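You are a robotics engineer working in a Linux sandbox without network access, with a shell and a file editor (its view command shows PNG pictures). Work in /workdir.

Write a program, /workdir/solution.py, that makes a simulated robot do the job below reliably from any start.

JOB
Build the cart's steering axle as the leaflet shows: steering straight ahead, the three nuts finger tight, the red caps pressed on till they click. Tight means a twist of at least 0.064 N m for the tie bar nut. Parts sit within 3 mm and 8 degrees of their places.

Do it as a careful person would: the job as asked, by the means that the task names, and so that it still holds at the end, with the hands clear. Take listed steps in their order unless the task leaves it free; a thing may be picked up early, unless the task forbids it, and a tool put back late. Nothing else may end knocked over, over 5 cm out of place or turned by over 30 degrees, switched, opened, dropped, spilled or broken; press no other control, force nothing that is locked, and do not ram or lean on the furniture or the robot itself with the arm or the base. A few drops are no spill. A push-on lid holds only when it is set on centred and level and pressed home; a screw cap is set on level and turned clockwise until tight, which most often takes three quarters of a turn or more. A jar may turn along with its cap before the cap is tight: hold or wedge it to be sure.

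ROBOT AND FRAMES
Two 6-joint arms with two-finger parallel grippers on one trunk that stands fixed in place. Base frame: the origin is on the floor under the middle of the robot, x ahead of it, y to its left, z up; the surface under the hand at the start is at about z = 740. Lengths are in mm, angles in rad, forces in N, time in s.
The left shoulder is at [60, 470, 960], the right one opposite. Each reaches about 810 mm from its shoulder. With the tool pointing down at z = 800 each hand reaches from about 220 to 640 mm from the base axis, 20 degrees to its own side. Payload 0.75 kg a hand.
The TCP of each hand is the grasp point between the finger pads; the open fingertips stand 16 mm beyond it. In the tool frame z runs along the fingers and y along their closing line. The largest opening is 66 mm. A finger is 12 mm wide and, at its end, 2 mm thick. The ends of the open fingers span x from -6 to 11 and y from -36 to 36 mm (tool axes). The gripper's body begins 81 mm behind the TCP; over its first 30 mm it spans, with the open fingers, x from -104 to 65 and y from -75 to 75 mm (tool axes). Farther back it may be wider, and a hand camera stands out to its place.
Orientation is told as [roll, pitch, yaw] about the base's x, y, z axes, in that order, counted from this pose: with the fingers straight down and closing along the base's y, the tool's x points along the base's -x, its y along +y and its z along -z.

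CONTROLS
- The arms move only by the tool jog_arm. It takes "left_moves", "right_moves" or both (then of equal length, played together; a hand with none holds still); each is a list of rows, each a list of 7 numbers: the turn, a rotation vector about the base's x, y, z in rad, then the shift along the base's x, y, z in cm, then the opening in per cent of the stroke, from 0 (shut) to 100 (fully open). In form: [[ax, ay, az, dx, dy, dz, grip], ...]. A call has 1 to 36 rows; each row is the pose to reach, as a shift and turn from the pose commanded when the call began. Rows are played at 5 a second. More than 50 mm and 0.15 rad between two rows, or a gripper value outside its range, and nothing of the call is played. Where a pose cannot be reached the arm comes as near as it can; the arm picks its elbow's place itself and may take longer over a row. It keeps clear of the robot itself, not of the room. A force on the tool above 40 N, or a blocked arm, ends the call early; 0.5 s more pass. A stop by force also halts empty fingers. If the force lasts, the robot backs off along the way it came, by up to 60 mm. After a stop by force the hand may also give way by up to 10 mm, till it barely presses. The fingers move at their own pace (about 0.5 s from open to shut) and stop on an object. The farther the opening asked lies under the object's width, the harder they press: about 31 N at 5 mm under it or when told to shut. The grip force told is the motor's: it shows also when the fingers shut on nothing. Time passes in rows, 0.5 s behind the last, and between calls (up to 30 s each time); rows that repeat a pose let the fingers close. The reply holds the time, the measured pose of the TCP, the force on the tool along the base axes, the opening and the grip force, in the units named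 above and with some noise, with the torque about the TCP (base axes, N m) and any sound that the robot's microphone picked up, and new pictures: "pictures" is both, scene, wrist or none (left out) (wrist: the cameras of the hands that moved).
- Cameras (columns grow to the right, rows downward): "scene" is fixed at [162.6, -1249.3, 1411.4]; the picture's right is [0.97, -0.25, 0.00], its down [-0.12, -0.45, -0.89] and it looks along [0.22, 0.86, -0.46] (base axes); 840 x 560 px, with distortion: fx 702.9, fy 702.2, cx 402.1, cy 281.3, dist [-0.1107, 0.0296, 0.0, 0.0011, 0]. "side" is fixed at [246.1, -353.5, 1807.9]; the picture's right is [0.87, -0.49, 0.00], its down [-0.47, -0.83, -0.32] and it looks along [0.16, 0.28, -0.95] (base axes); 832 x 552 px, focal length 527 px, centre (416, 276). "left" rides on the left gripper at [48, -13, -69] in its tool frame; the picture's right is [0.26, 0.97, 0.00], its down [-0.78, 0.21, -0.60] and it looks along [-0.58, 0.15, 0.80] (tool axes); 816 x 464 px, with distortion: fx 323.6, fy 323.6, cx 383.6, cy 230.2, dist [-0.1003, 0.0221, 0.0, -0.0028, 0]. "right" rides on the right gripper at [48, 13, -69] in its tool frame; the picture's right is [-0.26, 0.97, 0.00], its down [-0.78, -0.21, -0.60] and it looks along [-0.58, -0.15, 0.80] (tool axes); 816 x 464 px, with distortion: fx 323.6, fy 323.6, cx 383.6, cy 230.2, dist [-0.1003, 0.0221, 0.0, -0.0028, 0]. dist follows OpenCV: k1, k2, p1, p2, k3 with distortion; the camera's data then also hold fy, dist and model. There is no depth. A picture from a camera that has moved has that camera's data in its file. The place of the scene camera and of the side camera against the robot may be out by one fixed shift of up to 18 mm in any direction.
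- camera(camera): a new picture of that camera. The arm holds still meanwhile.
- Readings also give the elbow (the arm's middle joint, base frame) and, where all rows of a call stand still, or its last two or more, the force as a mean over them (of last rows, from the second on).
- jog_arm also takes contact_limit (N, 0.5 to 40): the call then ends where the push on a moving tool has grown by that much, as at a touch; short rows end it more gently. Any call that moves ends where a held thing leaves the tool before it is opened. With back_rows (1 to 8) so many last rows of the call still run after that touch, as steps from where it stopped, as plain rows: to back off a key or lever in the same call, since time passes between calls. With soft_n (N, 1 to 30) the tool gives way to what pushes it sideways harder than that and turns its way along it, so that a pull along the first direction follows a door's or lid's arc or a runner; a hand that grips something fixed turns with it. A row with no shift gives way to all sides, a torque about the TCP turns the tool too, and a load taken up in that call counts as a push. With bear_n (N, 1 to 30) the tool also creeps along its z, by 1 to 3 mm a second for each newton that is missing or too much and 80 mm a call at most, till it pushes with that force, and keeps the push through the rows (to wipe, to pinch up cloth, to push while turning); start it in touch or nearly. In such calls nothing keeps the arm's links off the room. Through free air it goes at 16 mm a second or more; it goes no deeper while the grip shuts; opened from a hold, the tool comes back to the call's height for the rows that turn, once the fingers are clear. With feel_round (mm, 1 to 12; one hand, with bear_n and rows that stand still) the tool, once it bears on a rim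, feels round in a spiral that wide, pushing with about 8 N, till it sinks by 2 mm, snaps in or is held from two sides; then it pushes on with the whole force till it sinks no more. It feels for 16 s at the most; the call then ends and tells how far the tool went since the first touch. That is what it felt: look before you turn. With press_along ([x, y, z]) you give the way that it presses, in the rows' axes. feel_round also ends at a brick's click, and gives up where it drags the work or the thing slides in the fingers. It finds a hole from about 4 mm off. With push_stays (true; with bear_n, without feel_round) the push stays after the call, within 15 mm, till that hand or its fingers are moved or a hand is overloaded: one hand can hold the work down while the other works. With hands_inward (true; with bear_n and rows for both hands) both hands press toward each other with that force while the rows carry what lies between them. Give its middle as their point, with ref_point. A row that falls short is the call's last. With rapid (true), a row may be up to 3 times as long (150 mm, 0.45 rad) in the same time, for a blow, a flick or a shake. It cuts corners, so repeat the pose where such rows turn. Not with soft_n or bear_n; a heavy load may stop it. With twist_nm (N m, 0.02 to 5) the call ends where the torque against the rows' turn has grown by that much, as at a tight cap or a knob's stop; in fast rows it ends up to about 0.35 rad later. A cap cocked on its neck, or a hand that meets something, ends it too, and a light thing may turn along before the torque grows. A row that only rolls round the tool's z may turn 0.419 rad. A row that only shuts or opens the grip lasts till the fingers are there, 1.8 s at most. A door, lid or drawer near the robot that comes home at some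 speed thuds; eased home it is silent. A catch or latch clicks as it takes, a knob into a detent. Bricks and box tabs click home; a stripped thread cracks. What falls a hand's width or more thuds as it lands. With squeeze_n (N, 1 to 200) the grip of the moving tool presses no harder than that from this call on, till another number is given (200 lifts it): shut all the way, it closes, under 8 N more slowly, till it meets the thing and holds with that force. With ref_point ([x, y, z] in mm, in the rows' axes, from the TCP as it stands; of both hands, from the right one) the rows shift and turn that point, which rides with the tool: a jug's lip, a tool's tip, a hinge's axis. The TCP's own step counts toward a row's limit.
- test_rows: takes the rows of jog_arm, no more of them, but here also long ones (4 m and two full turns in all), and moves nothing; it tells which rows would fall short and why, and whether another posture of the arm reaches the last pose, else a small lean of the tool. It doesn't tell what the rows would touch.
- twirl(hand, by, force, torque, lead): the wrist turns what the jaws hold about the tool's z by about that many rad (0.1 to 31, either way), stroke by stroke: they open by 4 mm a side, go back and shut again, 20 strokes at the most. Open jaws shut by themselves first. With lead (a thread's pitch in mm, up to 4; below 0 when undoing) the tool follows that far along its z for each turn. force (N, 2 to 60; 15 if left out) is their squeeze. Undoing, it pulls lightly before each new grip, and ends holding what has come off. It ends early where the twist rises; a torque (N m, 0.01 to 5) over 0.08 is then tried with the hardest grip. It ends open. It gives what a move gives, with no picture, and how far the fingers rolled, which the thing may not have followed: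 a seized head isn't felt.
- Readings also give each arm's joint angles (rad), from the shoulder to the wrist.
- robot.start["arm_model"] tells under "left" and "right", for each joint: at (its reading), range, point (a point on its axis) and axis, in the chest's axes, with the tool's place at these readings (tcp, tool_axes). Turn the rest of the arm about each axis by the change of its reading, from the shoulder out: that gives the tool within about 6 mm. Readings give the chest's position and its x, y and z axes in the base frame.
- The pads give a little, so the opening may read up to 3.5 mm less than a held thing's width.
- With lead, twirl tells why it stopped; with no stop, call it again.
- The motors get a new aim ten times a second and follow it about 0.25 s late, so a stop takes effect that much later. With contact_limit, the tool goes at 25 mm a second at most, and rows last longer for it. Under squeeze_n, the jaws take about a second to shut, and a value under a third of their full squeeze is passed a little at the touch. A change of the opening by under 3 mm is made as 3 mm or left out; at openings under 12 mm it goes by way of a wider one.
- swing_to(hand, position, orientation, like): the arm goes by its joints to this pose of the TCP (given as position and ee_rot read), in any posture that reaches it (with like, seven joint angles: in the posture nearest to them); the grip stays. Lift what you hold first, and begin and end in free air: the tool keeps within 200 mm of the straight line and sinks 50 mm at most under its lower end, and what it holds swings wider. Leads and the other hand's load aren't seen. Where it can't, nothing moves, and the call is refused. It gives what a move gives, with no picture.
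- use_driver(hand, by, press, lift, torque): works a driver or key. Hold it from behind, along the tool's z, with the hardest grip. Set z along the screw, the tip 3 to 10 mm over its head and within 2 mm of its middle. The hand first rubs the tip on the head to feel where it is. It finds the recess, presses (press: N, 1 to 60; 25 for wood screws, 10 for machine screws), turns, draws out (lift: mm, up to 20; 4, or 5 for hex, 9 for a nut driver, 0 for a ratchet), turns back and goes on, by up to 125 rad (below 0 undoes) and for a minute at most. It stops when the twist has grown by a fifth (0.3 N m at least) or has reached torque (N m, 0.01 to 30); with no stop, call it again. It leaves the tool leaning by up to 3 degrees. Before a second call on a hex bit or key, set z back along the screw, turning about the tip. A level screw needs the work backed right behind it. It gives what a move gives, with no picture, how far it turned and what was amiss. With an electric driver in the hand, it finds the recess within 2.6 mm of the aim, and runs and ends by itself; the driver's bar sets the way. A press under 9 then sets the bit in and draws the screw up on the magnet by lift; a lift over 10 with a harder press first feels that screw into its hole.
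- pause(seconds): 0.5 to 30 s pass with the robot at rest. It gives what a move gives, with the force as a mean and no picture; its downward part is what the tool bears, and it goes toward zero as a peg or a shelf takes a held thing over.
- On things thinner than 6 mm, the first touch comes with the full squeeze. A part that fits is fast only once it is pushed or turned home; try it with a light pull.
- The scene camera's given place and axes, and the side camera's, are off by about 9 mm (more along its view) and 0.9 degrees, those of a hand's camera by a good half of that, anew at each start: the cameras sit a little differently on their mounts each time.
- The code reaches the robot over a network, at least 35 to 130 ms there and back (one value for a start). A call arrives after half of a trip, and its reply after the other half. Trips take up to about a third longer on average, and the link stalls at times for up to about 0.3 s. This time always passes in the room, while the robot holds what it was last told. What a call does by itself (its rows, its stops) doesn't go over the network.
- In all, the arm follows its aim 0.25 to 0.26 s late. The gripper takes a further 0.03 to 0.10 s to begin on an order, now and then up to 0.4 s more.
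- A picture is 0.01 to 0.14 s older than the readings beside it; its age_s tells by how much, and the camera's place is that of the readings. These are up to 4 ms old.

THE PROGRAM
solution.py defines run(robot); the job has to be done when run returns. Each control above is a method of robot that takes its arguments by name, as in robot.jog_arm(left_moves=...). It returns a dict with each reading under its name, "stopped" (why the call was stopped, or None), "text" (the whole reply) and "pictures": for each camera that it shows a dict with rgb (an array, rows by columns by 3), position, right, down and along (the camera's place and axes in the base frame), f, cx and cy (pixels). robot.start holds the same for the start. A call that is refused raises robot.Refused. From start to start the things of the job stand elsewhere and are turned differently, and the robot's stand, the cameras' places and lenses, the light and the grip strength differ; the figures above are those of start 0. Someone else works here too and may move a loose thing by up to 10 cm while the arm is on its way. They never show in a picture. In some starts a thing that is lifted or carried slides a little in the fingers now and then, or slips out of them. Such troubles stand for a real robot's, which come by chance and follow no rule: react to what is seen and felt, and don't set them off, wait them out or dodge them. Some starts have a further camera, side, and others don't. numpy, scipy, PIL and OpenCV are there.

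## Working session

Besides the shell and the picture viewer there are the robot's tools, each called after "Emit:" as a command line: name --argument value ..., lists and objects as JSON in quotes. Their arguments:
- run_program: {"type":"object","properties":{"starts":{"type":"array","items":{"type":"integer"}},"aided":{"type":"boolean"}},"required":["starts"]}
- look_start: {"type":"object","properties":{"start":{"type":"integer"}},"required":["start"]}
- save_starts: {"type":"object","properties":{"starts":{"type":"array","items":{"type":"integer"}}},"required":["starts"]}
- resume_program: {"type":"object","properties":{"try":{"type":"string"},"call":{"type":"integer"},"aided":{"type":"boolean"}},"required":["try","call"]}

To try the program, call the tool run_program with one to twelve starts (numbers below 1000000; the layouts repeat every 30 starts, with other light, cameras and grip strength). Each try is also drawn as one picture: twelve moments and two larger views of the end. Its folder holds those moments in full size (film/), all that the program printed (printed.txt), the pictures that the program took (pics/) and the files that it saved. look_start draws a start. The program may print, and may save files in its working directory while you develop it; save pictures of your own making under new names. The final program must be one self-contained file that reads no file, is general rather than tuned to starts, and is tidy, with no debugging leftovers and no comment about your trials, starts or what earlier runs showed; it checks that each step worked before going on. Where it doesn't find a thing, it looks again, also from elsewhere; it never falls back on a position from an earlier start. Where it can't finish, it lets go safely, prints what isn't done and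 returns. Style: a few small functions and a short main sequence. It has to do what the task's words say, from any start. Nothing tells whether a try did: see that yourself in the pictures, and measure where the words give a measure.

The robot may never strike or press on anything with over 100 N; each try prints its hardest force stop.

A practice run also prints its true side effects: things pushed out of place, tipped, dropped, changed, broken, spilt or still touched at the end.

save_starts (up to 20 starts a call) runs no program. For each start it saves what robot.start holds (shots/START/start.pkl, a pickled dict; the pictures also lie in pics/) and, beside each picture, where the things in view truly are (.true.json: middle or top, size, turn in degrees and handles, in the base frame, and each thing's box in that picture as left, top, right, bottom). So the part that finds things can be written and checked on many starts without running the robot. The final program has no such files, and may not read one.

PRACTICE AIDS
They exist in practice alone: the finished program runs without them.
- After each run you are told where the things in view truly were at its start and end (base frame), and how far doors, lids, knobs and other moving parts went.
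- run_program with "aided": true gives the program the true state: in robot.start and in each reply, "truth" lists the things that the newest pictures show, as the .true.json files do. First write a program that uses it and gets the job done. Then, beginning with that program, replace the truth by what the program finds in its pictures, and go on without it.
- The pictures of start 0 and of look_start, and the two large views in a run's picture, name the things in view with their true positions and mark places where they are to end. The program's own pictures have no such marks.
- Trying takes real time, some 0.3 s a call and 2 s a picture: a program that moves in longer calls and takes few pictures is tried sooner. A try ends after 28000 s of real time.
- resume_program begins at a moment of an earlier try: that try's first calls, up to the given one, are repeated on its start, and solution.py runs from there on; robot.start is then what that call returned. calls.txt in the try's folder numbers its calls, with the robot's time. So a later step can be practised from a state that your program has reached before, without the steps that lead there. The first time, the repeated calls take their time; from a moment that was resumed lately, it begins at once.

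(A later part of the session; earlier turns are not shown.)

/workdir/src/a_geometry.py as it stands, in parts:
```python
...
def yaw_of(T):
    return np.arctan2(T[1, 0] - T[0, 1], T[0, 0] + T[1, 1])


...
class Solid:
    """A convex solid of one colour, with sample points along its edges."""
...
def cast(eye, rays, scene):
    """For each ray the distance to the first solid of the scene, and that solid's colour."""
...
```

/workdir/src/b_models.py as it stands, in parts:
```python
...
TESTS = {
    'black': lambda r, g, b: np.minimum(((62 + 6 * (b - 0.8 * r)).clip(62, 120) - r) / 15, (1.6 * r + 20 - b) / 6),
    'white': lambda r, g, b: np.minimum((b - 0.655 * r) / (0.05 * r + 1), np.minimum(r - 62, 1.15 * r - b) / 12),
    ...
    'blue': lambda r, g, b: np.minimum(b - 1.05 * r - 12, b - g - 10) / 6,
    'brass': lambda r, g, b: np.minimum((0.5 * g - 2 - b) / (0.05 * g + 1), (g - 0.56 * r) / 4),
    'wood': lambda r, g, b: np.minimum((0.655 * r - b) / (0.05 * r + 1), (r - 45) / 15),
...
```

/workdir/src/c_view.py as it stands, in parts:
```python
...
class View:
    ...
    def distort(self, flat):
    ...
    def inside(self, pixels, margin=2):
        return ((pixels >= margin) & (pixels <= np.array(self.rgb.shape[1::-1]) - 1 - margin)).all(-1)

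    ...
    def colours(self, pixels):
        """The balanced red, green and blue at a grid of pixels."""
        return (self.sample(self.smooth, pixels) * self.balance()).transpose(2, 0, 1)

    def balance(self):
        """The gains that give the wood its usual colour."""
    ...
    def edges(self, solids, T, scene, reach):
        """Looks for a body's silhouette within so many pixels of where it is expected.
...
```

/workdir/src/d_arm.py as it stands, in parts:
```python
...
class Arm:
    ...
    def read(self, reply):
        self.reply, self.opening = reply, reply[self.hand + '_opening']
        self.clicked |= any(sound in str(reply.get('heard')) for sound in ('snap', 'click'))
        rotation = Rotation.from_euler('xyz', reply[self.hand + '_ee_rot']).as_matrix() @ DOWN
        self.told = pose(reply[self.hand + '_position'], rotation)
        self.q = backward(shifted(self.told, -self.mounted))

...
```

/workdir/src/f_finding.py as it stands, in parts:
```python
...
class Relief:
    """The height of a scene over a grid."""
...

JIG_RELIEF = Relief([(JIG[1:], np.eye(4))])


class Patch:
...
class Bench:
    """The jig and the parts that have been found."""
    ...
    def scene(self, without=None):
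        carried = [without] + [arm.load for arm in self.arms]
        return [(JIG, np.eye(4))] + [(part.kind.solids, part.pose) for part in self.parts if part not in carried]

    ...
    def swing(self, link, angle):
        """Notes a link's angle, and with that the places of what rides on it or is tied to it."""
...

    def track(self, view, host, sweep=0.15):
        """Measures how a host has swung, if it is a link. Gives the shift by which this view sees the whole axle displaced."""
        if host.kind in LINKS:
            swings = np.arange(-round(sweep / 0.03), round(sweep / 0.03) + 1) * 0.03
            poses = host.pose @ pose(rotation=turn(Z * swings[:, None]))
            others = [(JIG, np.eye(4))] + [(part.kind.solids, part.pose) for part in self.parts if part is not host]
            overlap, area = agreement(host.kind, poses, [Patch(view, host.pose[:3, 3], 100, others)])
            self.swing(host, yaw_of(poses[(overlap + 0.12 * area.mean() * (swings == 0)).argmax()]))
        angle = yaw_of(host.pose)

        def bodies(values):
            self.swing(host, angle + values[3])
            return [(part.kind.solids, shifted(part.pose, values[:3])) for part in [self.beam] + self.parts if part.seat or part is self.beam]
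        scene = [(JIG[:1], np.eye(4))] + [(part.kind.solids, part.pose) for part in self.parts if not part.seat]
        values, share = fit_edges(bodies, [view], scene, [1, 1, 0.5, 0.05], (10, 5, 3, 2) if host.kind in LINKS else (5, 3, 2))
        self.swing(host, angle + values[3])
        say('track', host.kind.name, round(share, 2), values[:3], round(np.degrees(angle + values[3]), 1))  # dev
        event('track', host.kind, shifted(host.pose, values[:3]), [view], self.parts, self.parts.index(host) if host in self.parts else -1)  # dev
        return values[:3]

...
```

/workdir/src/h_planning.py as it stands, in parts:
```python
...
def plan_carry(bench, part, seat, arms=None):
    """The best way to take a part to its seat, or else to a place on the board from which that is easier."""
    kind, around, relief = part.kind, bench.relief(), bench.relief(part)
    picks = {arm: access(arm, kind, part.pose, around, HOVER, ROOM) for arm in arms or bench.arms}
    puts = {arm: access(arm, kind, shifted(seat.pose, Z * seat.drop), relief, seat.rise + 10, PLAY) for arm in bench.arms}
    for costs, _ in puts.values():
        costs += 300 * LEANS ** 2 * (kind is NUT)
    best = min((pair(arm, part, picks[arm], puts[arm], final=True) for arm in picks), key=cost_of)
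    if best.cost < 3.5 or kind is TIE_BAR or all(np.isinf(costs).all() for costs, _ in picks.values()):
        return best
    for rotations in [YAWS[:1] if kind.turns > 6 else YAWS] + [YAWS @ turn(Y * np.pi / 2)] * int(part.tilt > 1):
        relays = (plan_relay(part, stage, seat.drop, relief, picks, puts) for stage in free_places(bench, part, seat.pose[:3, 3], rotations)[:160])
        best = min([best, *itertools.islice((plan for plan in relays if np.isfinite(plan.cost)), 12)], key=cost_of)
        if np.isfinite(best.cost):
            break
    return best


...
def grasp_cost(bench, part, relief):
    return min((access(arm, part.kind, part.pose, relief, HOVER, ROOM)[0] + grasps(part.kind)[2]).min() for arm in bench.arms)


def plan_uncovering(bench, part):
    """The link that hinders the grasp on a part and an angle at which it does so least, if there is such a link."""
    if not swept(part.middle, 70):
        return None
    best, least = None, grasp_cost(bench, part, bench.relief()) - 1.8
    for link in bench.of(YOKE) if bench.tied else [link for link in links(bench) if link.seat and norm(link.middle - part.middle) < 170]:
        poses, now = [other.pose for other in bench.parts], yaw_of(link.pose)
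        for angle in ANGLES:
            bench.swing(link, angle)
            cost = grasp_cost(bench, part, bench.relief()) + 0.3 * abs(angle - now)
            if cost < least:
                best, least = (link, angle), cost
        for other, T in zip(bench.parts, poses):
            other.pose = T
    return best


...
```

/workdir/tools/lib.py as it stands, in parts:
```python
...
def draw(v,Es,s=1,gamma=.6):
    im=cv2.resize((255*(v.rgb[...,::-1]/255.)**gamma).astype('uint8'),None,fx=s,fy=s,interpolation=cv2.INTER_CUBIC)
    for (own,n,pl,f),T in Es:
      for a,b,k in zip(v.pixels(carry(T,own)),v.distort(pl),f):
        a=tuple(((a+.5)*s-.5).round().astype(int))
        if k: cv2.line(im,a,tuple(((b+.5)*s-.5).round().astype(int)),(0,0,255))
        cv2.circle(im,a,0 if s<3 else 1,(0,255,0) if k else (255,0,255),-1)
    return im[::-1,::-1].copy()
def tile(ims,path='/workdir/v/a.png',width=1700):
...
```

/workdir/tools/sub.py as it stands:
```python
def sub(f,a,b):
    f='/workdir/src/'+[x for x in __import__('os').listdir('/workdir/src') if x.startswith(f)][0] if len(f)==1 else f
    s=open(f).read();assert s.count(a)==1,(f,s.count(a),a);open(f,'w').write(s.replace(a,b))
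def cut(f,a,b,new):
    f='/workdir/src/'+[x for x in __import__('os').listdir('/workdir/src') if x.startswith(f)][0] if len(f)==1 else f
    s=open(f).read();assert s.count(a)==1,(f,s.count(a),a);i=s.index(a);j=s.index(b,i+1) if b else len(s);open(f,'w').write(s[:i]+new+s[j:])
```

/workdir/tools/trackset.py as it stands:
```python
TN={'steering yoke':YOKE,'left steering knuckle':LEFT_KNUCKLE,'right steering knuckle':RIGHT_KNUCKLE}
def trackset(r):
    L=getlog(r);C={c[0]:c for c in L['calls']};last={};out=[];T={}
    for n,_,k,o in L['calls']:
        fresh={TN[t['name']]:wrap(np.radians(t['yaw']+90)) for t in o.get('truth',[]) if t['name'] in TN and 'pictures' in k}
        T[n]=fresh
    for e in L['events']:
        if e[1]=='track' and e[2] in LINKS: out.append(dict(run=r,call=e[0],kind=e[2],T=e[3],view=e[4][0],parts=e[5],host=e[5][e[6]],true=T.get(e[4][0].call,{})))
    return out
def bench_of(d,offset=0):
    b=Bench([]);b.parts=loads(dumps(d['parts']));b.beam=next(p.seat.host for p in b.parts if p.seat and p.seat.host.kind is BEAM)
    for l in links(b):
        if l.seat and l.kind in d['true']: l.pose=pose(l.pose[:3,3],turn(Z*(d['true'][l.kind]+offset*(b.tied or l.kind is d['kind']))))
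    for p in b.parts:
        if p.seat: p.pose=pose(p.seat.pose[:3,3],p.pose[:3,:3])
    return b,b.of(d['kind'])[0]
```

View /workdir/v/a.png

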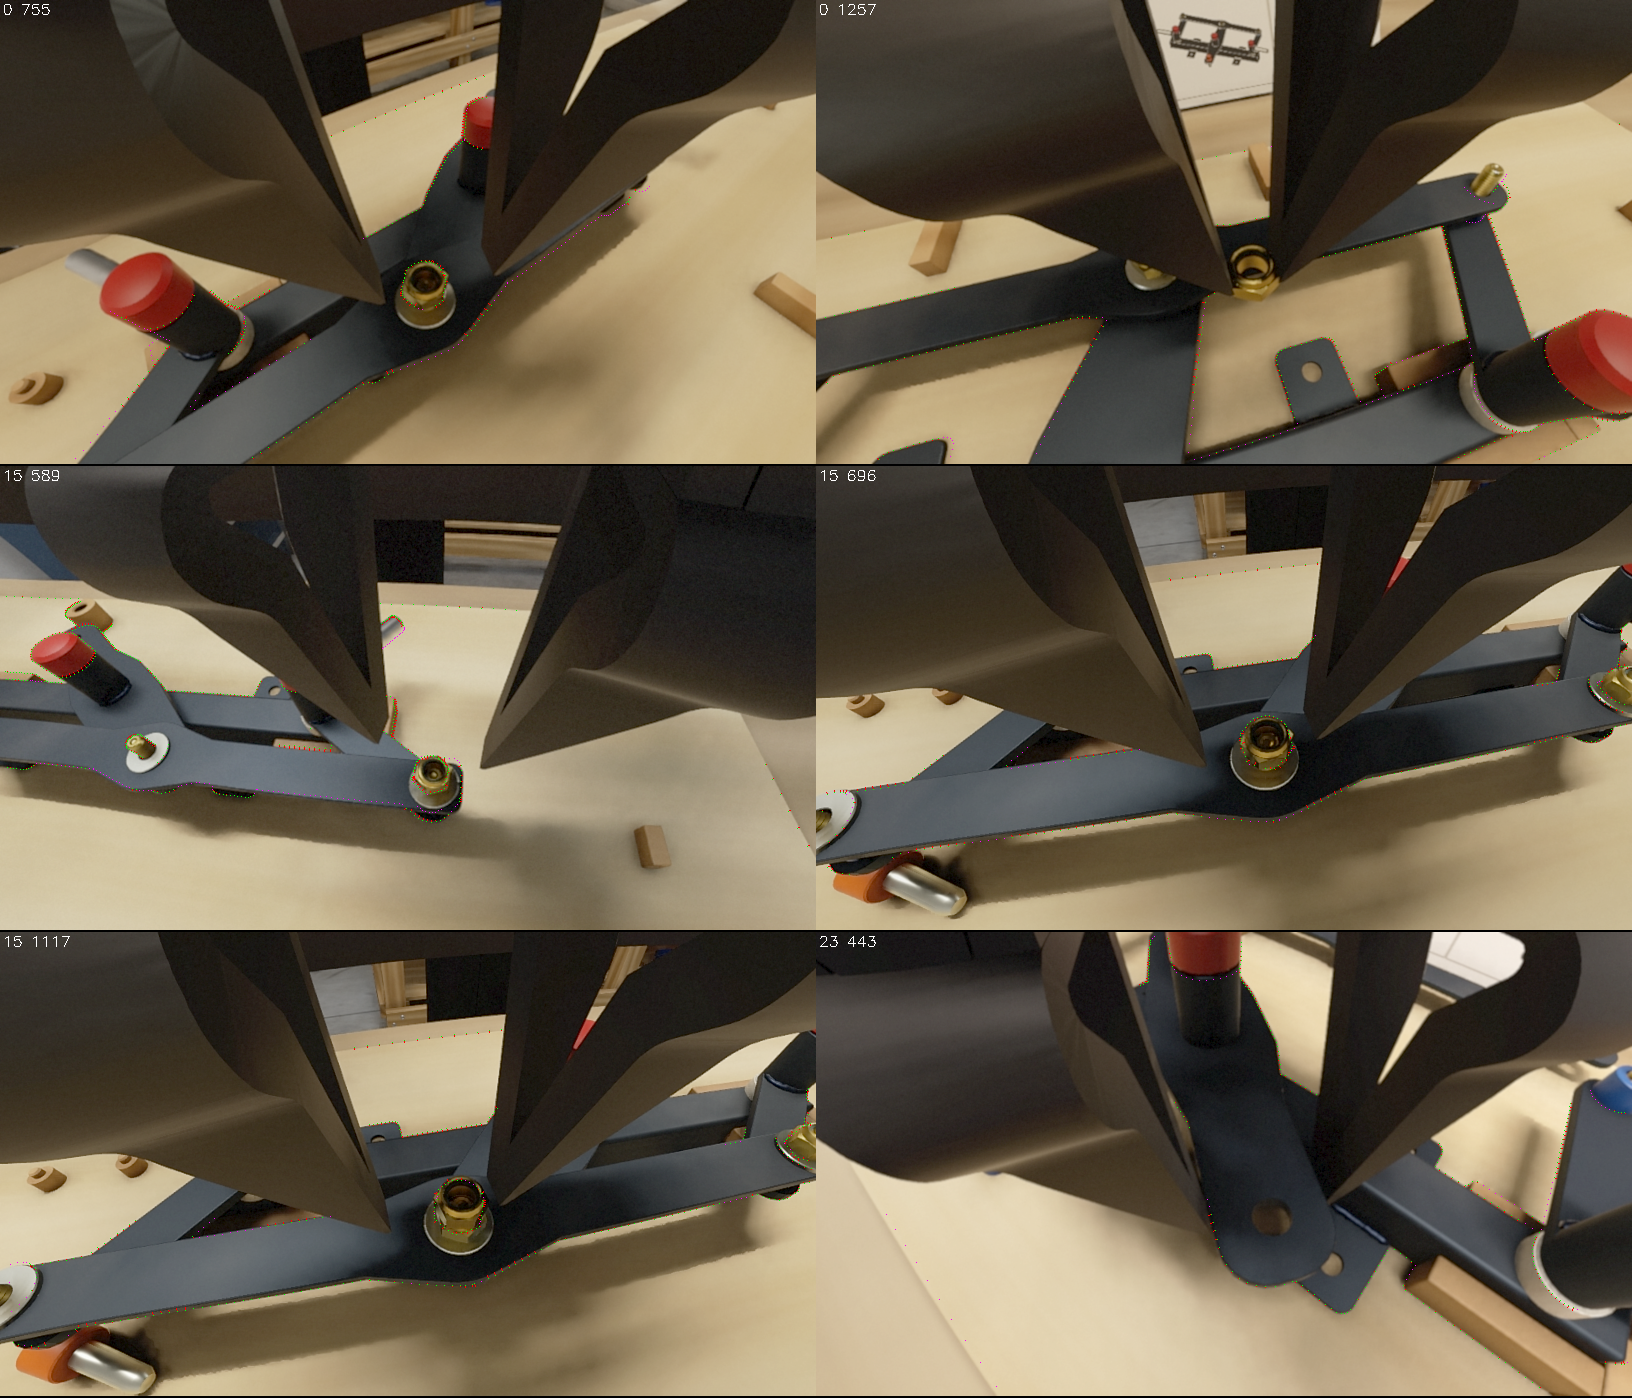

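```bash
cd /workdir; cat > /tmp/e8.py <<'EOF'
exec(open('/workdir/tools/sub.py').read())
cut('f','    def track(self','        angle = yaw_of(host.pose)','''    @contextlib.contextmanager
    def swung(self, link, angle):
        """Supposes for a while that a link stands at an angle."""
        poses = [part.pose for part in self.parts]
        self.swing(link, angle)
        yield
        for part, T in zip(self.parts, poses):
            part.pose = T

    def likeliest_angle(self, view, link, sweep):
        """The angle of a link, within a sweep of the last known, at which the axle looks most like a picture."""
        moving = [part for part in self.parts if part.seat and (link in (part, part.seat.host) or self.tied and part.kind not in (COLLAR, CAP))]
        pixels = view.distort(SCREEN)
        shown, channels = view.inside(pixels), view.colours(pixels)
        rays = view.rays(SCREEN[shown])
        free = np.isinf(cast(view.eye, rays, view.fingers)[0])
        evidence = {colour: TESTS[colour](*channels)[shown][free].clip(-1, 1) for colour in ('black', 'brass', 'blue')}
        evidence |= dict.fromkeys([*WOODS, 'stand', 'white', 'red'], -np.max(list(evidence.values()), 0))
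        behind, ground = cast(view.eye, rays[free], [(JIG, np.eye(4))] + [(part.kind.solids, part.pose) for part in self.parts if part not in moving])

        def likeness(angle):
            with self.swung(link, angle):
                far, met = cast(view.eye, rays[free], [(part.kind.solids, part.pose) for part in moving])
            met = np.where(far < behind, met, ground)
            return sum(values[met == colour].sum() for colour, values in evidence.items()) - 40 * abs(angle - now)
        now, count = yaw_of(link.pose), round(sweep / 0.05)
        rough = max(now + 0.05 * np.arange(-count, count + 1), key=likeness)
        return max(rough + np.array([-0.017, 0, 0.017]), key=likeness)

    def track(self, view, host, sweep=0.15):
        """Measures how a host has swung, if it is a link. Gives the shift by which this view sees the whole axle displaced."""
        if host.kind in LINKS:
            self.swing(host, self.likeliest_angle(view, host, sweep))
''')
sub('f',"JIG_RELIEF = Relief([(JIG[1:], np.eye(4))])\n","JIG_RELIEF = Relief([(JIG[1:], np.eye(4))])\nSCREEN = np.mgrid[-1.5:1.6:0.024, -0.8:0.8:0.024].transpose(1, 2, 0)\n")
cut('h',"        poses, now = [other.pose","    return best\n\n\ndef plan_haul",'''        for angle in ANGLES:
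            with bench.swung(link, angle):
                relief = bench.relief()
            cost = grasp_cost(bench, part, relief) + 0.3 * abs(angle - yaw_of(link.pose))
            if cost < least:
                best, least = (link, angle), cost
''')
EOF
python3 /tmp/e8.py; cat > /tmp/t3.py <<'EOF'
exec(open('/workdir/tools/lib.py').read());exec(open('/workdir/tools/trackset.py').read())
say=event=lambda *a:None
rng=np.random.default_rng(1)
for s in sys.argv[1:]:
    S=trackset(f'024_start{s}');E=[];t=time.time()
    for d in S:
        if s=='0' and d['call']>1000 and d['call']%3: continue
        off=rng.uniform(-.4,.4);b,h=bench_of(d,off);tr=d['true'][d['kind']]
        a=b.likeliest_angle(d['view'],h,.45);b.swing(h,a);la=Bench.likeliest_angle;b.likeliest_angle=lambda *x:a
        sh=b.track(d['view'],h);E.append((d['call'],np.degrees(a-tr),np.degrees(yaw_of(h.pose)-tr),*sh));d['view'].__dict__.pop('linear',0);d['view']=None
    E=np.array(E);print(s,len(E),'%.2fs'%((time.time()-t)/len(E)),'coarse',np.percentile(abs(E[:,1]),[50,90,100]),'fine',np.percentile(abs(E[:,2]),[50,90,100]),'shift',abs(E[:,3:]).mean(0))
    print(E[(abs(E[:,1])>2.5)|(abs(E[:,2])>1.6)])
EOF
(python3 /tmp/t3.py 0 24 > /tmp/o1 2>&1 &  python3 /tmp/t3.py 15 23 > /tmp/o2 2>&1; wait); cat /tmp/o1 /tmp/o2
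```

```text
0 135 0.34s coarse [ 0.51  1.63 14.2 ] fine [ 0.3   0.81 14.69] shift [0.36 0.61 0.3 ]
[[ 607.      2.76    1.08    0.75   -0.3     0.03]
 [ 687.     -2.78    0.41    0.95   -1.32   -0.7 ]
 [ 755.      2.55    3.29   -0.18   -1.51    0.16]
 [ 775.      4.49    3.77    0.1    -0.98    0.18]
 [ 787.     14.2    14.69   -0.4    -0.15    0.13]
 [ 805.      2.75    0.23   -0.13    0.46    0.28]
 [ 952.      1.73    2.03    0.45    0.62    0.22]
 [1314.     -7.14   -9.89   -0.14    1.13   -0.28]]
24 22 0.25s coarse [0.78 1.28 1.7 ] fine [0.4  0.97 1.27] shift [0.42 0.65 0.35]
[]
15 133 0.34s coarse [ 0.79  1.82 38.11] fine [ 0.32  0.78 42.53] shift [0.47 0.42 0.28]
[[ 388.      2.62    0.79    0.42   -0.16    0.26]
 [ 437.     -2.84   -0.1     0.04    0.17    0.43]
 [ 439.    -16.44  -15.38    0.5     0.21    0.38]
 [ 440.     38.11   42.53    0.25   -0.07    0.14]
 [ 536.      3.47    3.84    0.43   -0.     -0.  ]
 [ 637.     -2.64   -0.35    0.68    0.52    0.03]
 [1110.      3.44    0.51    0.12    0.71   -0.52]]
23 73 0.29s coarse [0.43 1.53 8.76] fine [0.31 0.7  8.76] shift [0.46 0.36 0.43]
[[532.    -8.76  -8.76  -0.84   0.54   0.21]]
```

```bash
cd /workdir; cat > /tmp/t2.py <<'EOF'
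exec(open('/workdir/tools/lib.py').read());exec(open('/workdir/tools/trackset.py').read())
ims=[];say=event=lambda *a:None
for s,calls in eval(sys.argv[1]):
    for d in trackset(f'024_start{s}'):
        if d['call'] in calls:
            b,h=bench_of(d);v=d['view'];sc=b.scene()
            im=draw(v,[(v.edges(p.kind.solids,p.pose,sc,3),p.pose) for p in b.parts+[b.beam] if p.seat or p is b.beam],1);cv2.putText(im,f"{s} {d['call']} {d['kind'].name}",(2,14),0,.5,(255,255,255))
            ims.append(im)
tile(ims)
EOF
python3 /tmp/t2.py "((0,(787,1314)),(15,(439,440,536)),(23,(532,)))"
```

```text
(no output)
```

View /workdir/v/a.png

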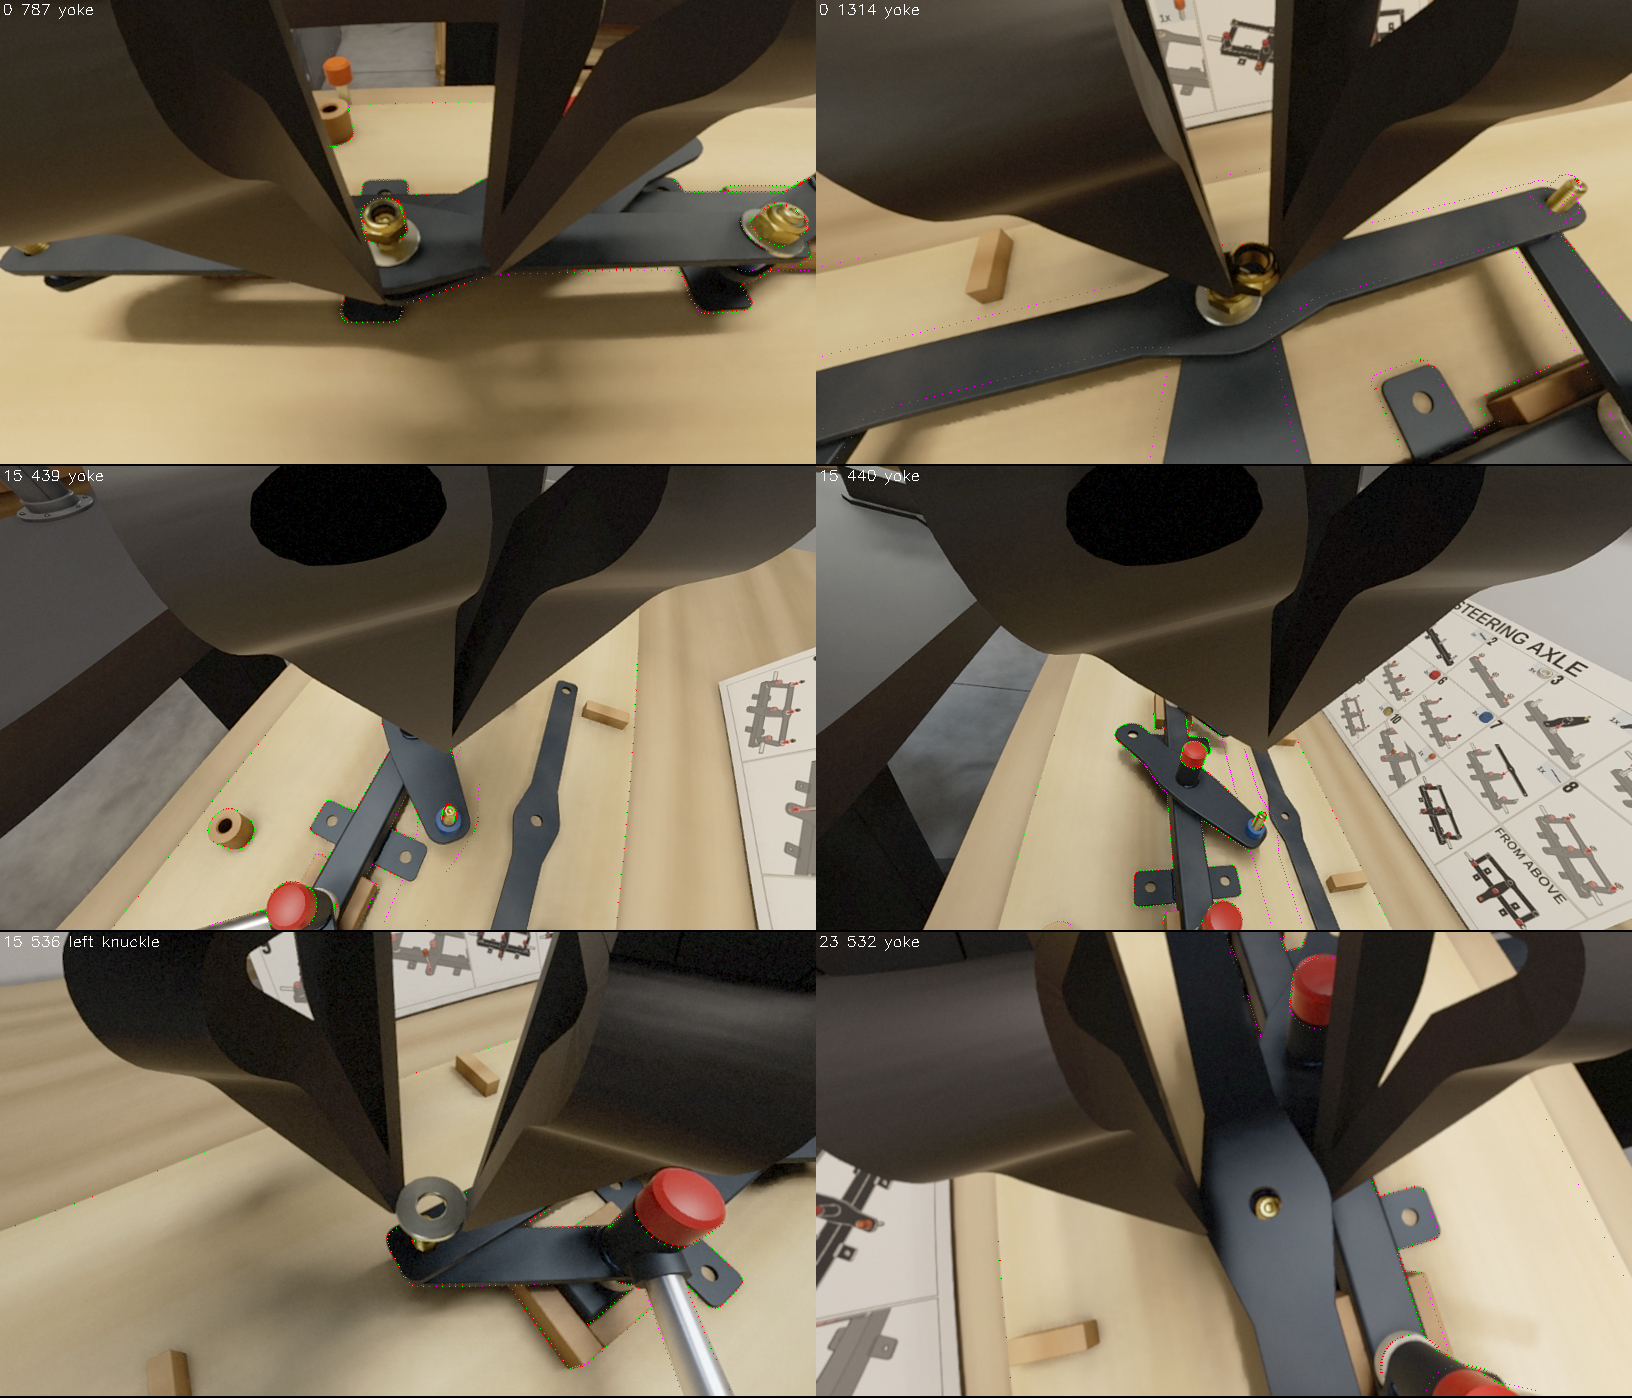

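```bash
cd /workdir; cat > /tmp/t4.py <<'EOF'
exec(open('/workdir/tools/lib.py').read());exec(open('/workdir/tools/trackset.py').read())
ims=[];say=event=lambda *a:None
COL={'black':(0,0,0),'brass':(0,200,255),'blue':(255,0,0),'white':(255,255,255),'red':(0,0,255),'hand':(90,60,90),'board':(110,170,200),'table':(70,120,160),'block':(60,100,180)}
for s,calls in eval(sys.argv[1]):
    for d in trackset(f'024_start{s}'):
        if d['call'] in calls:
            b,h=bench_of(d);v=d['view'];S=np.mgrid[-1.3:1.4:0.008, -0.75:0.75:0.008].transpose(1, 2, 0);px=v.distort(S);ch=v.colours(px)
            met=cast(v.eye,v.rays(S.reshape(-1,2)),b.scene()+v.fingers)[1].reshape(S.shape[:2]);a=np.full(met.shape+(3,),128,'u1')
            for c,x in COL.items(): a[met==c]=x
            e=np.stack([TESTS[c](*ch).clip(-1,1)*127+127 for c in('blue','black','brass')],-1).astype('u1')
            ims+=[cv2.resize(x.transpose(1,0,2)[::-1,::-1],None,fx=1.65,fy=1.65) for x in (ch.transpose(1,2,0).clip(0,255).astype('u1')[...,::-1],a,e)]
            print(s,d['call'],[round(np.degrees(b.likeliest_angle(v,h,w)-d['true'][h.kind]),1) for w in (.05,.15,.45)],v.balance())
tile(ims)
EOF
python3 /tmp/t4.py "((0,(755,775,787,952)),(15,(536,)))"
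```

```text
0 755 [np.float64(3.8), np.float64(3.8), np.float64(3.8)] [1.2  1.22 1.26]
0 775 [np.float64(1.0), np.float64(5.7), np.float64(5.7)] [1.3  1.4  1.48]
0 787 [np.float64(2.9), np.float64(2.9), np.float64(2.9)] [1.18 1.22 1.29]
0 952 [np.float64(1.0), np.float64(1.0), np.float64(1.0)] [0.91 0.88 0.84]
15 536 [np.float64(3.8), np.float64(3.8), np.float64(3.8)] [1.27 1.21 1.09]
```

View /workdir/v/a.png

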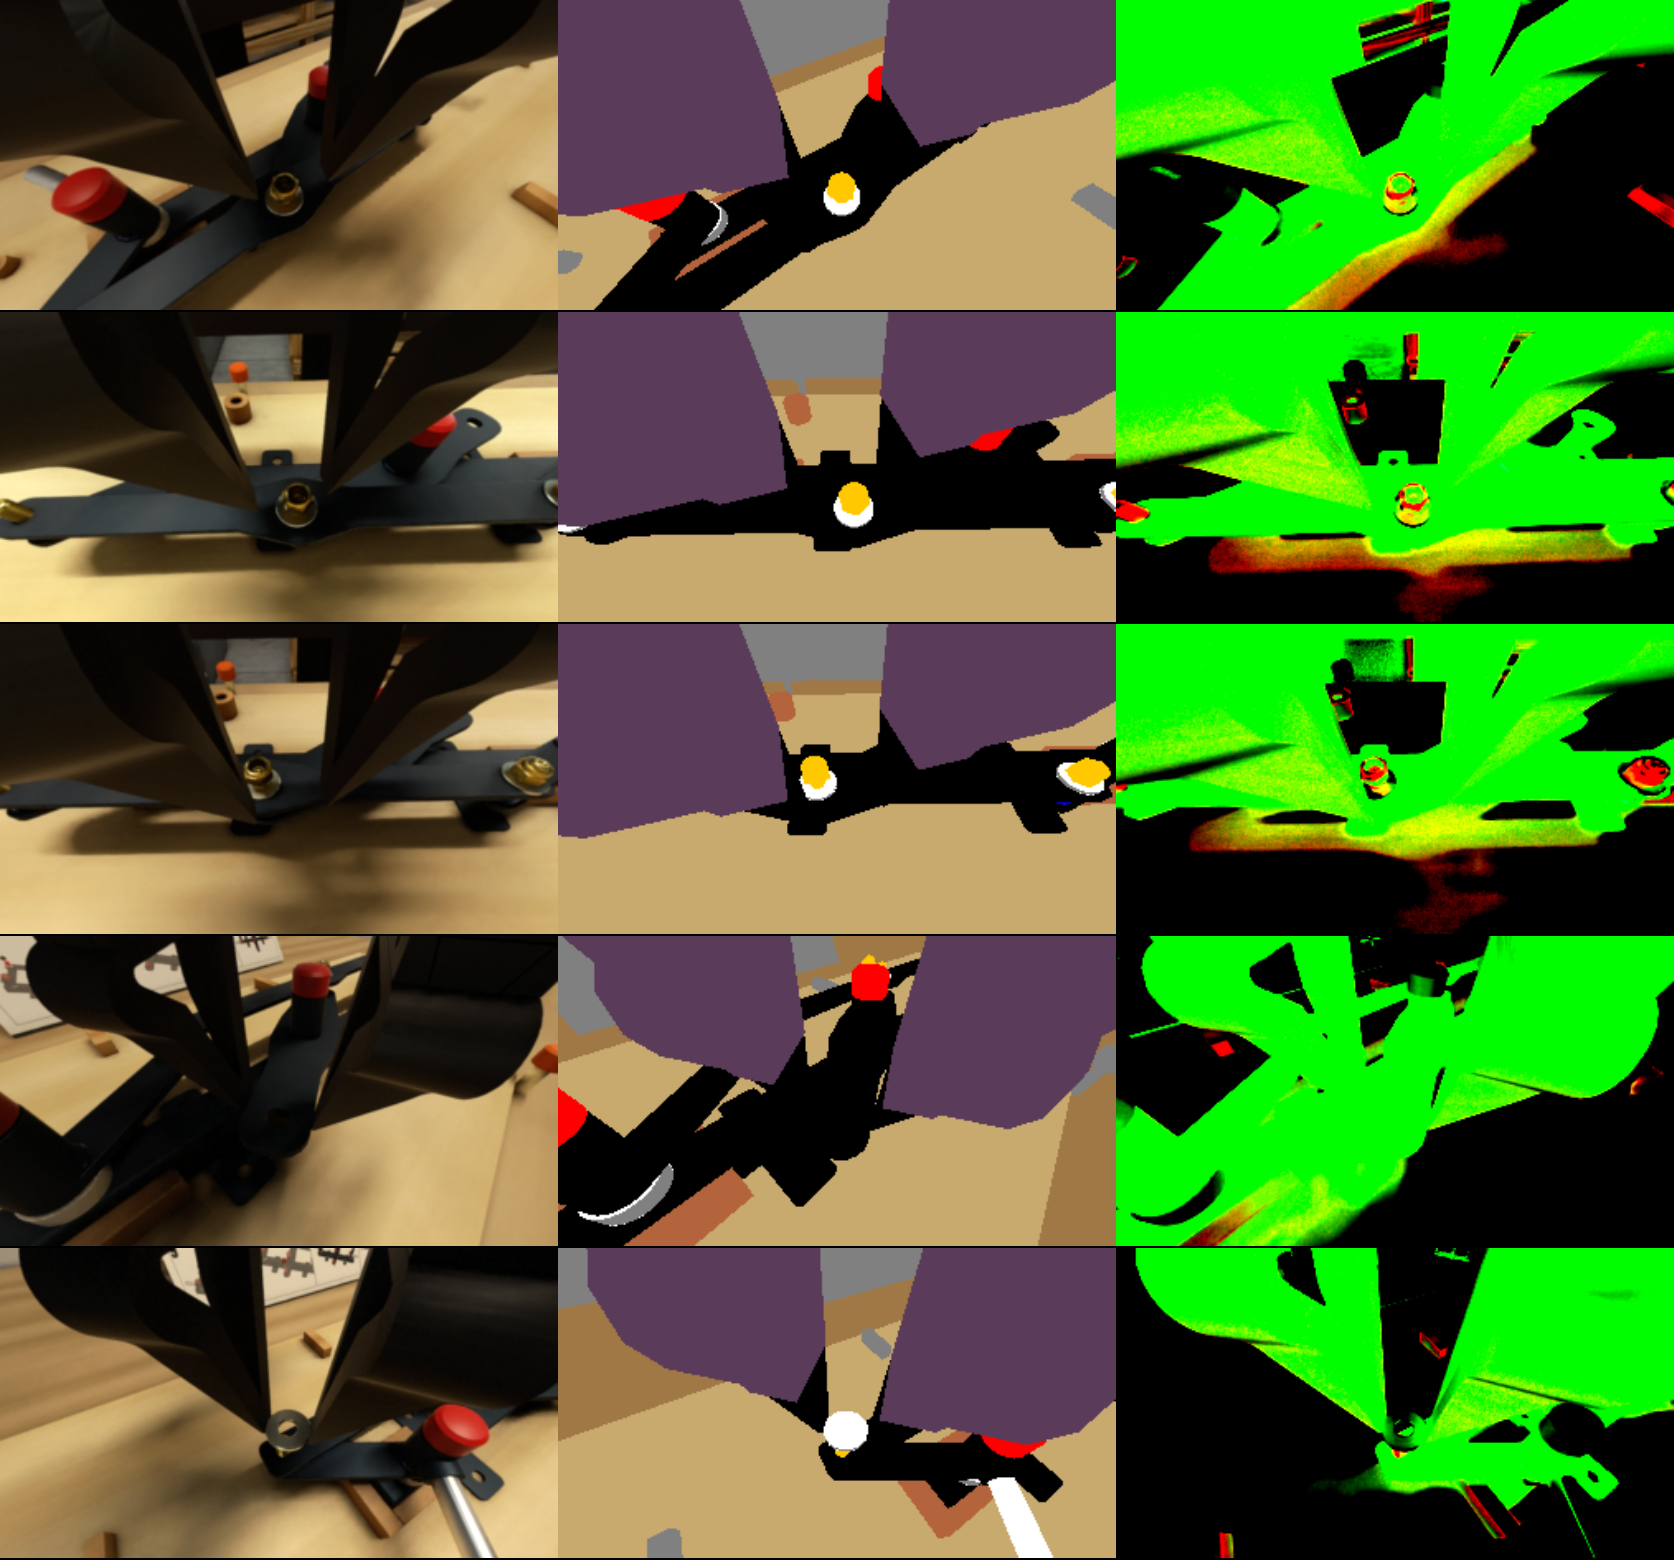

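```bash
cd /workdir; cat > /tmp/t5.py <<'EOF'
exec(open('/workdir/tools/lib.py').read());exec(open('/workdir/tools/trackset.py').read())
D={}
for s in (0,15,23,24):
    for d in trackset(f'024_start{s}')[::3]:
        if (s==0 and d['call']>1000) or (s==15 and 430<d['call']<443): continue
        b,h=bench_of(d);v=d['view'];S=np.mgrid[-1.3:1.4:0.015, -0.75:0.75:0.015].transpose(1, 2, 0);px=v.distort(S);ch=v.colours(px)
        met=cast(v.eye,v.rays(S.reshape(-1,2)),b.scene()+[([Solid('hand',x.corners) for x in so],T) for so,T in v.fingers])[1].reshape(S.shape[:2])
        for c in ('black','board','brass','block'):
            m=ndimage.binary_erosion(met==c,iterations=1 if c=='brass' else 2)&v.inside(px);D.setdefault(c,[]).append(ch[:,m])
        d['view']=None
D={c:np.hstack(x) for c,x in D.items()};pickle.dump(D,open('/tmp/cls.pkl','wb'))
np.set_printoptions(linewidth=250)
rb=[0,10,15,20,25,30,40,50,60,80,100,130,255];hb=[0,.2,.3,.35,.4,.45,.5,.55,.6,.7,.8,1,1.3,9]
for c,x in D.items():
    print(c,x.shape[1],hb);H=np.histogram2d(x[0],x[2]/np.maximum(x[0],1),[rb,hb])[0]
    for r,row in zip(rb,H): print('%4d'%r,' '.join('%6d'%k for k in row))
EOF
python3 /tmp/t5.py
```

```text
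black 187366 [0, 0.2, 0.3, 0.35, 0.4, 0.45, 0.5, 0.55, 0.6, 0.7, 0.8, 1, 1.3, 9]
   0    113     39     56     70    373    453    524   1057   2671   2467  12892  15109   8853
  10      4     38     35    101    142    212    282    413    716    368   1596   6250   2106
  15     13     45     41     60    167    231    223    150    224    177   1995   8721    717
  20     23     71     35     53    106    117    103     99    123    116   1996  10026    396
  25      5     41     18     26     64     76     65     41     71     65   2348   9648    284
  30      6     71     48     29     47     65     68     46     73     85   5833  19774    422
  40      2     32     80     35     46     35     18     24     46     70   6854  19624    308
  50      4      6     26     50     36     39     19     19     37     44   6773  11248    204
  60     32      4     15     99    133     46     44     40     59     47   2493  10902     63
  80     17      2      2     18    156     85     58     28     44     13     80   3406      0
 100     13     10      2      1     77    174     71     55     38      2     11    404      0
 130      0      0      6      6      3     76    296    174     65      1      2      0      0
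board 504828 [0, 0.2, 0.3, 0.35, 0.4, 0.45, 0.5, 0.55, 0.6, 0.7, 0.8, 1, 1.3, 9]
   0     29     60     84     59     25     51      5     12     18      2      1      0      0
  10      9     88     99     70     45     21      3      2      0      0      0      0      0
  15     10    184     82     31      8      5      0      0      0      0      0      0      0
  20     12    235     32      7      1      0      0      0      0      0      0      0      0
  25     16    298     48      3      0      0      0      0      0      0      0      0      0
  30     21    667    300     37      1      0      0      0      1      0      0      0      0
  40      0    955    656    281     11      6      4      4      3      1      7      1      0
  50      0   1260   2225    854     67      1      1      0      0      3      3      0      0
  60      0    270   4497   3895   1452    611    112      2      9      6      0      0      0
  80     17      2    753   3777   3256   2130    927    121     14      0      0      0      0
 100     53     10     23   1344  10529   9743   4086    913    227      0      0      0      0
 130     48     21      9    163  15000  83830 176452 137279  28050      4      0      0      0
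brass 4637 [0, 0.2, 0.3, 0.35, 0.4, 0.45, 0.5, 0.55, 0.6, 0.7, 0.8, 1, 1.3, 9]
   0    133     33     14      4      4      6      2      4      4     15     13      1      1
  10    106     17      7      2      3      8      3      3      5      6      9     16      0
  15    120     13      2      6      4      2      1      1      1      2      4     90      0
  20    109     12      7      4      1      2      1      1      0      1      3     37      0
  25     79     16      4      4      2      1      1      0      2      0      4      1      0
  30    186     20      9      7      3      2      1      1      2      1      5     26      0
  40    222     25      5      5      1      1      2      1      2      4     56     98      0
  50    185     41     25      1      1      2      0      3      2      3     13      5      0
  60    327     86    142     56      5      7      4      0      7      0      0      4      0
  80    214    137     26     75      9      4      0      2      2      5      0     31      0
 100    180    224     35     26     14      8      7      8      2      2      0      0      0
 130    175    198    111     66     78     42    234     98     25     11      2      0      0
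block 6862 [0, 0.2, 0.3, 0.35, 0.4, 0.45, 0.5, 0.55, 0.6, 0.7, 0.8, 1, 1.3, 9]
   0     93     34      4      0      0      0      0      0      0      0      0      0      0
  10     38     14      0      0      0      0      0      0      0      0      1      0      0
  15     29      3      0      0      0      0      0      0      0      0      0      0      0
  20     33      6      0      0      0      0      0      1      0      0      0      0      0
  25     71      3      0      0      0      0      0      0      0      0      0      0      0
  30    139     13      0      0      0      0      0      0      0      0      0      0      0
  40     82     26      0      0      0      0      0      0      0      0      0      0      0
  50     62     47      4      1      0      0      0      0      0      0      0      0      0
  60    880    102     51      8      0      0      0      0      0      0      0      0      0
  80    653    171     72     43      1      0      0      0      0      0      0      0      0
 100     81    510    225    228     84      3      0      0      0      0      0      0      0
 130      0     88    604   1439    788    113      9      0      0      0      0      0      0
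```

```bash
cd /workdir; cat > /tmp/e9.py <<'EOF'
exec(open('/workdir/tools/sub.py').read())
sub('b',"""'black': lambda r, g, b: np.minimum(((62 + 6 * (b - 0.8 * r)).clip(62, 120) - r) / 15, (1.6 * r + 20 - b) / 6),""",
"""'black': lambda r, g, b: np.min([((62 + 6 * (b - 0.8 * r)).clip(62, 120) - r) / 15, (1.6 * r + 20 - b) / 6, (b - 0.48 * r + 3) / 3], 0),""")
sub('b',"np.minimum((0.5 * g - 2 - b) / (0.05 * g + 1), (g - 0.56 * r) / 4)","np.minimum((g * (0.2 + g / 300).clip(0, 0.5) - 2 - b) / (0.05 * g + 1), (g - 0.56 * r) / 4)")
sub('f',"-np.max(list(evidence.values()), 0))","-evidence['black'])")
EOF
python3 /tmp/k8.py > /tmp/o0 2>&1; python3 /tmp/e9.py; (python3 /tmp/t3.py 0 24 15 23 > /tmp/o1 2>&1 &  python3 /tmp/k8.py > /tmp/o2 2>&1; wait); cat /tmp/o1; cut -c1-170 /tmp/o0 | grep -v "collar\|washer\|red\|spacer\|pin"; echo; cut -c1-170 /tmp/o2 | grep -v "collar\|washer\|red\|spacer\|pin"
```

```text
0 135 0.36s coarse [0.46 1.22 7.14] fine [0.29 0.72 9.89] shift [0.35 0.61 0.3 ]
[[ 687.     -2.78    0.41    0.95   -1.32   -0.7 ]
 [ 952.      1.73    2.03    0.45    0.62    0.22]
 [1314.     -7.14   -9.89   -0.14    1.13   -0.28]
 [1656.      2.94    1.12    0.72    0.62    0.23]]
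24 22 0.24s coarse [0.69 1.28 1.7 ] fine [0.4  0.97 1.27] shift [0.42 0.65 0.35]
[]
15 133 0.35s coarse [ 0.68  1.36 39.01] fine [ 0.32  0.75 40.18] shift [0.47 0.42 0.27]
[[439.   -16.35 -15.38   0.5    0.21   0.38]
 [440.   -39.01 -40.18   0.25  -0.04   0.14]]
23 73 0.29s coarse [ 0.5   1.16 11.26] fine [ 0.3   0.66 11.26] shift [0.46 0.35 0.41]
[[539.   -10.36 -10.36  -0.49   0.34   0.29]
 [650.   -11.26 -11.26  -0.46   0.83   0.23]]
('knuckle', 'ex') 12 true [0.59 0.73 0.8 ] false [-0.58 -0.31 -0.29] worst [[23, 151], [0, 162]]
('knuckle', 'su') 16 true [0.65 0.7  0.79] false [-0.88 -0.75 -0.49] worst [[11, 0], [23, 0]]
('nut', 'ex') 17 true [0.8  0.81 0.87] false [-1.   -0.88 -0.83] worst [[0, 615], [15, 671]]
('nut', 'su') 23 true [0.29 0.46 0.64] false [-1.   -0.9  -0.77] worst [[7, 0], [24, 0]]
('tie bar', 'ex') 5 true [0.7  0.7  0.71] false [0. 0. 0.] worst [[23, 525], [0, 508]]
('tie bar', 'su') 8 true [0.58 0.59 0.69] false [-0.61  0.    0.  ] worst [[4, 0], [23, 0]]
('yoke', 'ex') 6 true [0.89 0.89 0.91] false [-0.68 -0.44 -0.42] worst [[0, 134], [15, 133]]
('yoke', 'su') 8 true [0.8  0.85 0.89] false [-0.6  -0.42 -0.18] worst [[23, 0], [13, 0]]

('knuckle', 'ex') 12 true [0.58 0.71 0.77] false [-0.58 -0.37 -0.29] worst [[23, 151], [0, 162]]
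('knuckle', 'su') 16 true [0.63 0.65 0.74] false [-0.89 -0.75 -0.49] worst [[11, 0], [23, 0]]
('nut', 'ex') 17 true [0.59 0.64 0.78] false [-1.   -0.9  -0.85] worst [[15, 544], [0, 615]]
('nut', 'su') 23 true [-0.05  0.11  0.4 ] false [-1.   -0.9  -0.77] worst [[7, 0], [23, 0]]
('tie bar', 'ex') 5 true [0.66 0.66 0.68] false [0. 0. 0.] worst [[0, 508], [23, 525]]
('tie bar', 'su') 8 true [0.54 0.56 0.64] false [-0.61  0.    0.  ] worst [[23, 0], [4, 0]]
('yoke', 'ex') 6 true [0.88 0.89 0.9 ] false [-0.69 -0.44 -0.42] worst [[0, 134], [15, 133]]
('yoke', 'su') 8 true [0.79 0.82 0.87] false [-0.61 -0.42 -0.19] worst [[23, 0], [13, 0]]
```

```bash
cd /workdir; python3 - <<'EOF'
exec(open('/workdir/tools/sub.py').read())
sub('b',"np.minimum((g * (0.2 + g / 300).clip(0, 0.5) - 2 - b) / (0.05 * g + 1), (g - 0.56 * r) / 4)","np.minimum((0.5 * g - 2 - b) / (0.05 * g + 1), (g - 0.56 * r) / 4)")
EOF
grep -h "seat " runs/024_start*/printed.txt | grep -v Trying | awk '{$1="";$2="";print}' | sort | cut -c1-80 | column -c 200; sed -n '/\[522 /,/\[600 /p' runs/024_start0/printed.txt | cut -c1-170
```

```text
[522 1009s] track yoke 0.46 [0.43 0.15 0.43] -60.4
[522 1009s] seat tie bar 0.49 0.55 [-0.39  0.01  1.73]
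[522 1009s] MARK washer
[524 1016s] examine washer 0.87 [ -43.52 -285.7     5.9 ] moved [-0.58 -1.35 -2.15] tilt 26
[524 1016s] plan right 1.0 True [  38.5  -210.13   54.7 ] tilt 11
[528 1022s] at grasp [-0.15 -0.66 -0.68 -0.05 -0.03 -0.3 ]
[529 1024s] gripped [-0.24 -1.05 -0.98 -0.13 -0.04 -0.28] 18.6 of 20.0
[530 1026s] in hand 0.22 18.6 [-1.02  0.04 -0.02] [ 0.03  0.09 -0.03]
[532 1030s] in hand 0.34 18.6 [-0.09  0.02  0.03] [ 0.01  0.04 -0.02]
[532 1030s] track right knuckle 0.51 [0.23 0.47 0.17] -60.6
[536 1034s] lined up [0. 0.] [ 0.43  0.52 15.59  0.02  0.35 -0.47]
[537 1035s] threading [-1.95  0.32  6.41 -0.21  0.27  0.09] rise 12.3 [0.7, -0.4, 1.5]
[540 1040s] track right knuckle 0.38 [0.32 0.8  0.15] -61.7
[540 1040s] seat washer 0.64 0.0 [0. 0. 0.]
[540 1040s] MARK washer
[542 1047s] examine washer 0.87 [ -41.53 -334.74    5.75] moved [ 1.75  1.99 -3.99] tilt 23
[542 1047s] plan right 0.9 True [ 39.3  -69.68  54.7 ] tilt 8
[545 1051s] at grasp [ 0.83  0.76  1.23 -0.17 -0.43  0.07]
[546 1052s] gripped [ 0.75  0.61  0.85 -0.32 -0.47 -0.12] 18.6 of 20.0
[547 1054s] in hand 0.2 18.6 [-1.04  0.07  0.03] [-0.01  0.03  0.02]
[549 1060s] in hand 0.0 18.6 [-0.  0.  0.] [ 0. -0.  0.]
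[549 1060s] track yoke 0.41 [0.22 0.31 0.45] -61.4
[553 1064s] lined up [0. 0.] [ 0.11 -0.87 15.32 -0.48 -0.12 -0.13]
[554 1065s] threading [ 0.5   0.25  8.98  0.01  0.09 -0.06] rise 12.3 [0.7, 0.1, 1.9]
[556 1068s] in hand 0.0 18.6 [0. 0. 0.] [-0. -0.  0.]
[556 1068s] track yoke 0.42 [ 0.37  0.62 -0.22] -61.1
[559 1071s] lined up [-1.25 -0.5 ] [-1.27 -1.19 14.41  0.52  0.53 -0.19]
[560 1072s] threading [-1.57 -1.    4.59 -0.22  0.04  0.06] rise 12.3 [-1.3, -1.0, 1.9]
[563 1077s] track yoke 0.44 [0.23 0.52 0.15] -61.3
[563 1077s] seat washer -0.21 0.0 [0. 0. 0.]
[564 1082s] track yoke 0.59 [0.6  0.42 0.39] -61.3
[564 1082s] seat washer 0.9 0.0 [0. 0. 0.]
[565 1084s] track yoke 0.51 [0.55 0.5  0.6 ] -61.5
[569 1090s] at grasp [ 0.3  -0.7  -1.13 -0.05 -0.24 -0.02]
[570 1092s] gripped [-0.02 -0.92 -1.47  0.13 -0.1   0.23] 32.8 of 32.0
[571 1094s] track yoke 0.63 [-0.03  0.22  0.46] -44.2
[571 1094s] steer -44.3 [4.5, 5.2, -1.2] 32.8
[572 1095s] track yoke 0.68 [-0.07  0.02  0.68] -26.3
[572 1095s] steer -27.1 [-0.2, -0.5, -1.4] 32.8
[573 1097s] track yoke 0.62 [0.11 0.17 0.94] -9.7
[573 1097s] steer -9.9 [0.9, 3.2, -1.7] 32.8
[574 1098s] track yoke 0.6 [0.19 0.21 1.05] 6.6
[574 1098s] steer 7.3 [2.6, 2.9, 1.9] 32.8
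[575 1100s] track yoke 0.53 [-0.05  0.38  0.64] 23.0
[575 1100s] steer 24.5 [1.0, 2.2, 2.0] 32.8
[576 1102s] track yoke 0.57 [ 0.58  0.32 -0.27] 39.8
[576 1102s] steer 41.7 [0.9, 1.5, -1.7] 32.8
[577 1103s] track yoke 0.5 [ 0.71  0.48 -0.13] 48.8
[577 1103s] steer 50.6 [-1.8, -0.3, -0.3] 32.8
[580 1108s] MARK washer
[582 1118s] examine washer 0.52 [ -44.16 -232.96    6.07] moved [-0.77 -0.63 -2.63] tilt 25
[582 1118s] plan right 4.0 False [-100.    40.     3.9] tilt 11
[586 1125s] at grasp [-0.93 -0.05 -1.02  0.08  0.04  0.4 ]
[587 1127s] gripped [-0.86 -0.03 -1.72  0.22 -0.06  0.3 ] 18.9 of 20.0
[588 1128s] in hand 0.39 18.9 [-1.15  0.01  0.02] [ 0.   -0.02  0.01]
[591 1133s] set down [ 2.68  1.61  3.19  0.28 -0.31 -0.21]
[594 1138s] examine washer 0.79 [-95.95  42.33   0.92] moved [ 1.3   0.59 -3.28] tilt 0
[594 1138s] MARK washer
[597 1149s] examine washer 0.89 [-95.36  42.59   1.  ] moved [0.59 0.26 0.07] tilt 0
[597 1149s] plan left 0.6 True [ 53.72 199.28  54.7 ] tilt 0
[600 1153s] at grasp [-1.18 -1.51  0.68 -0.28 -0.02  0.07]bash: column: command not found
```

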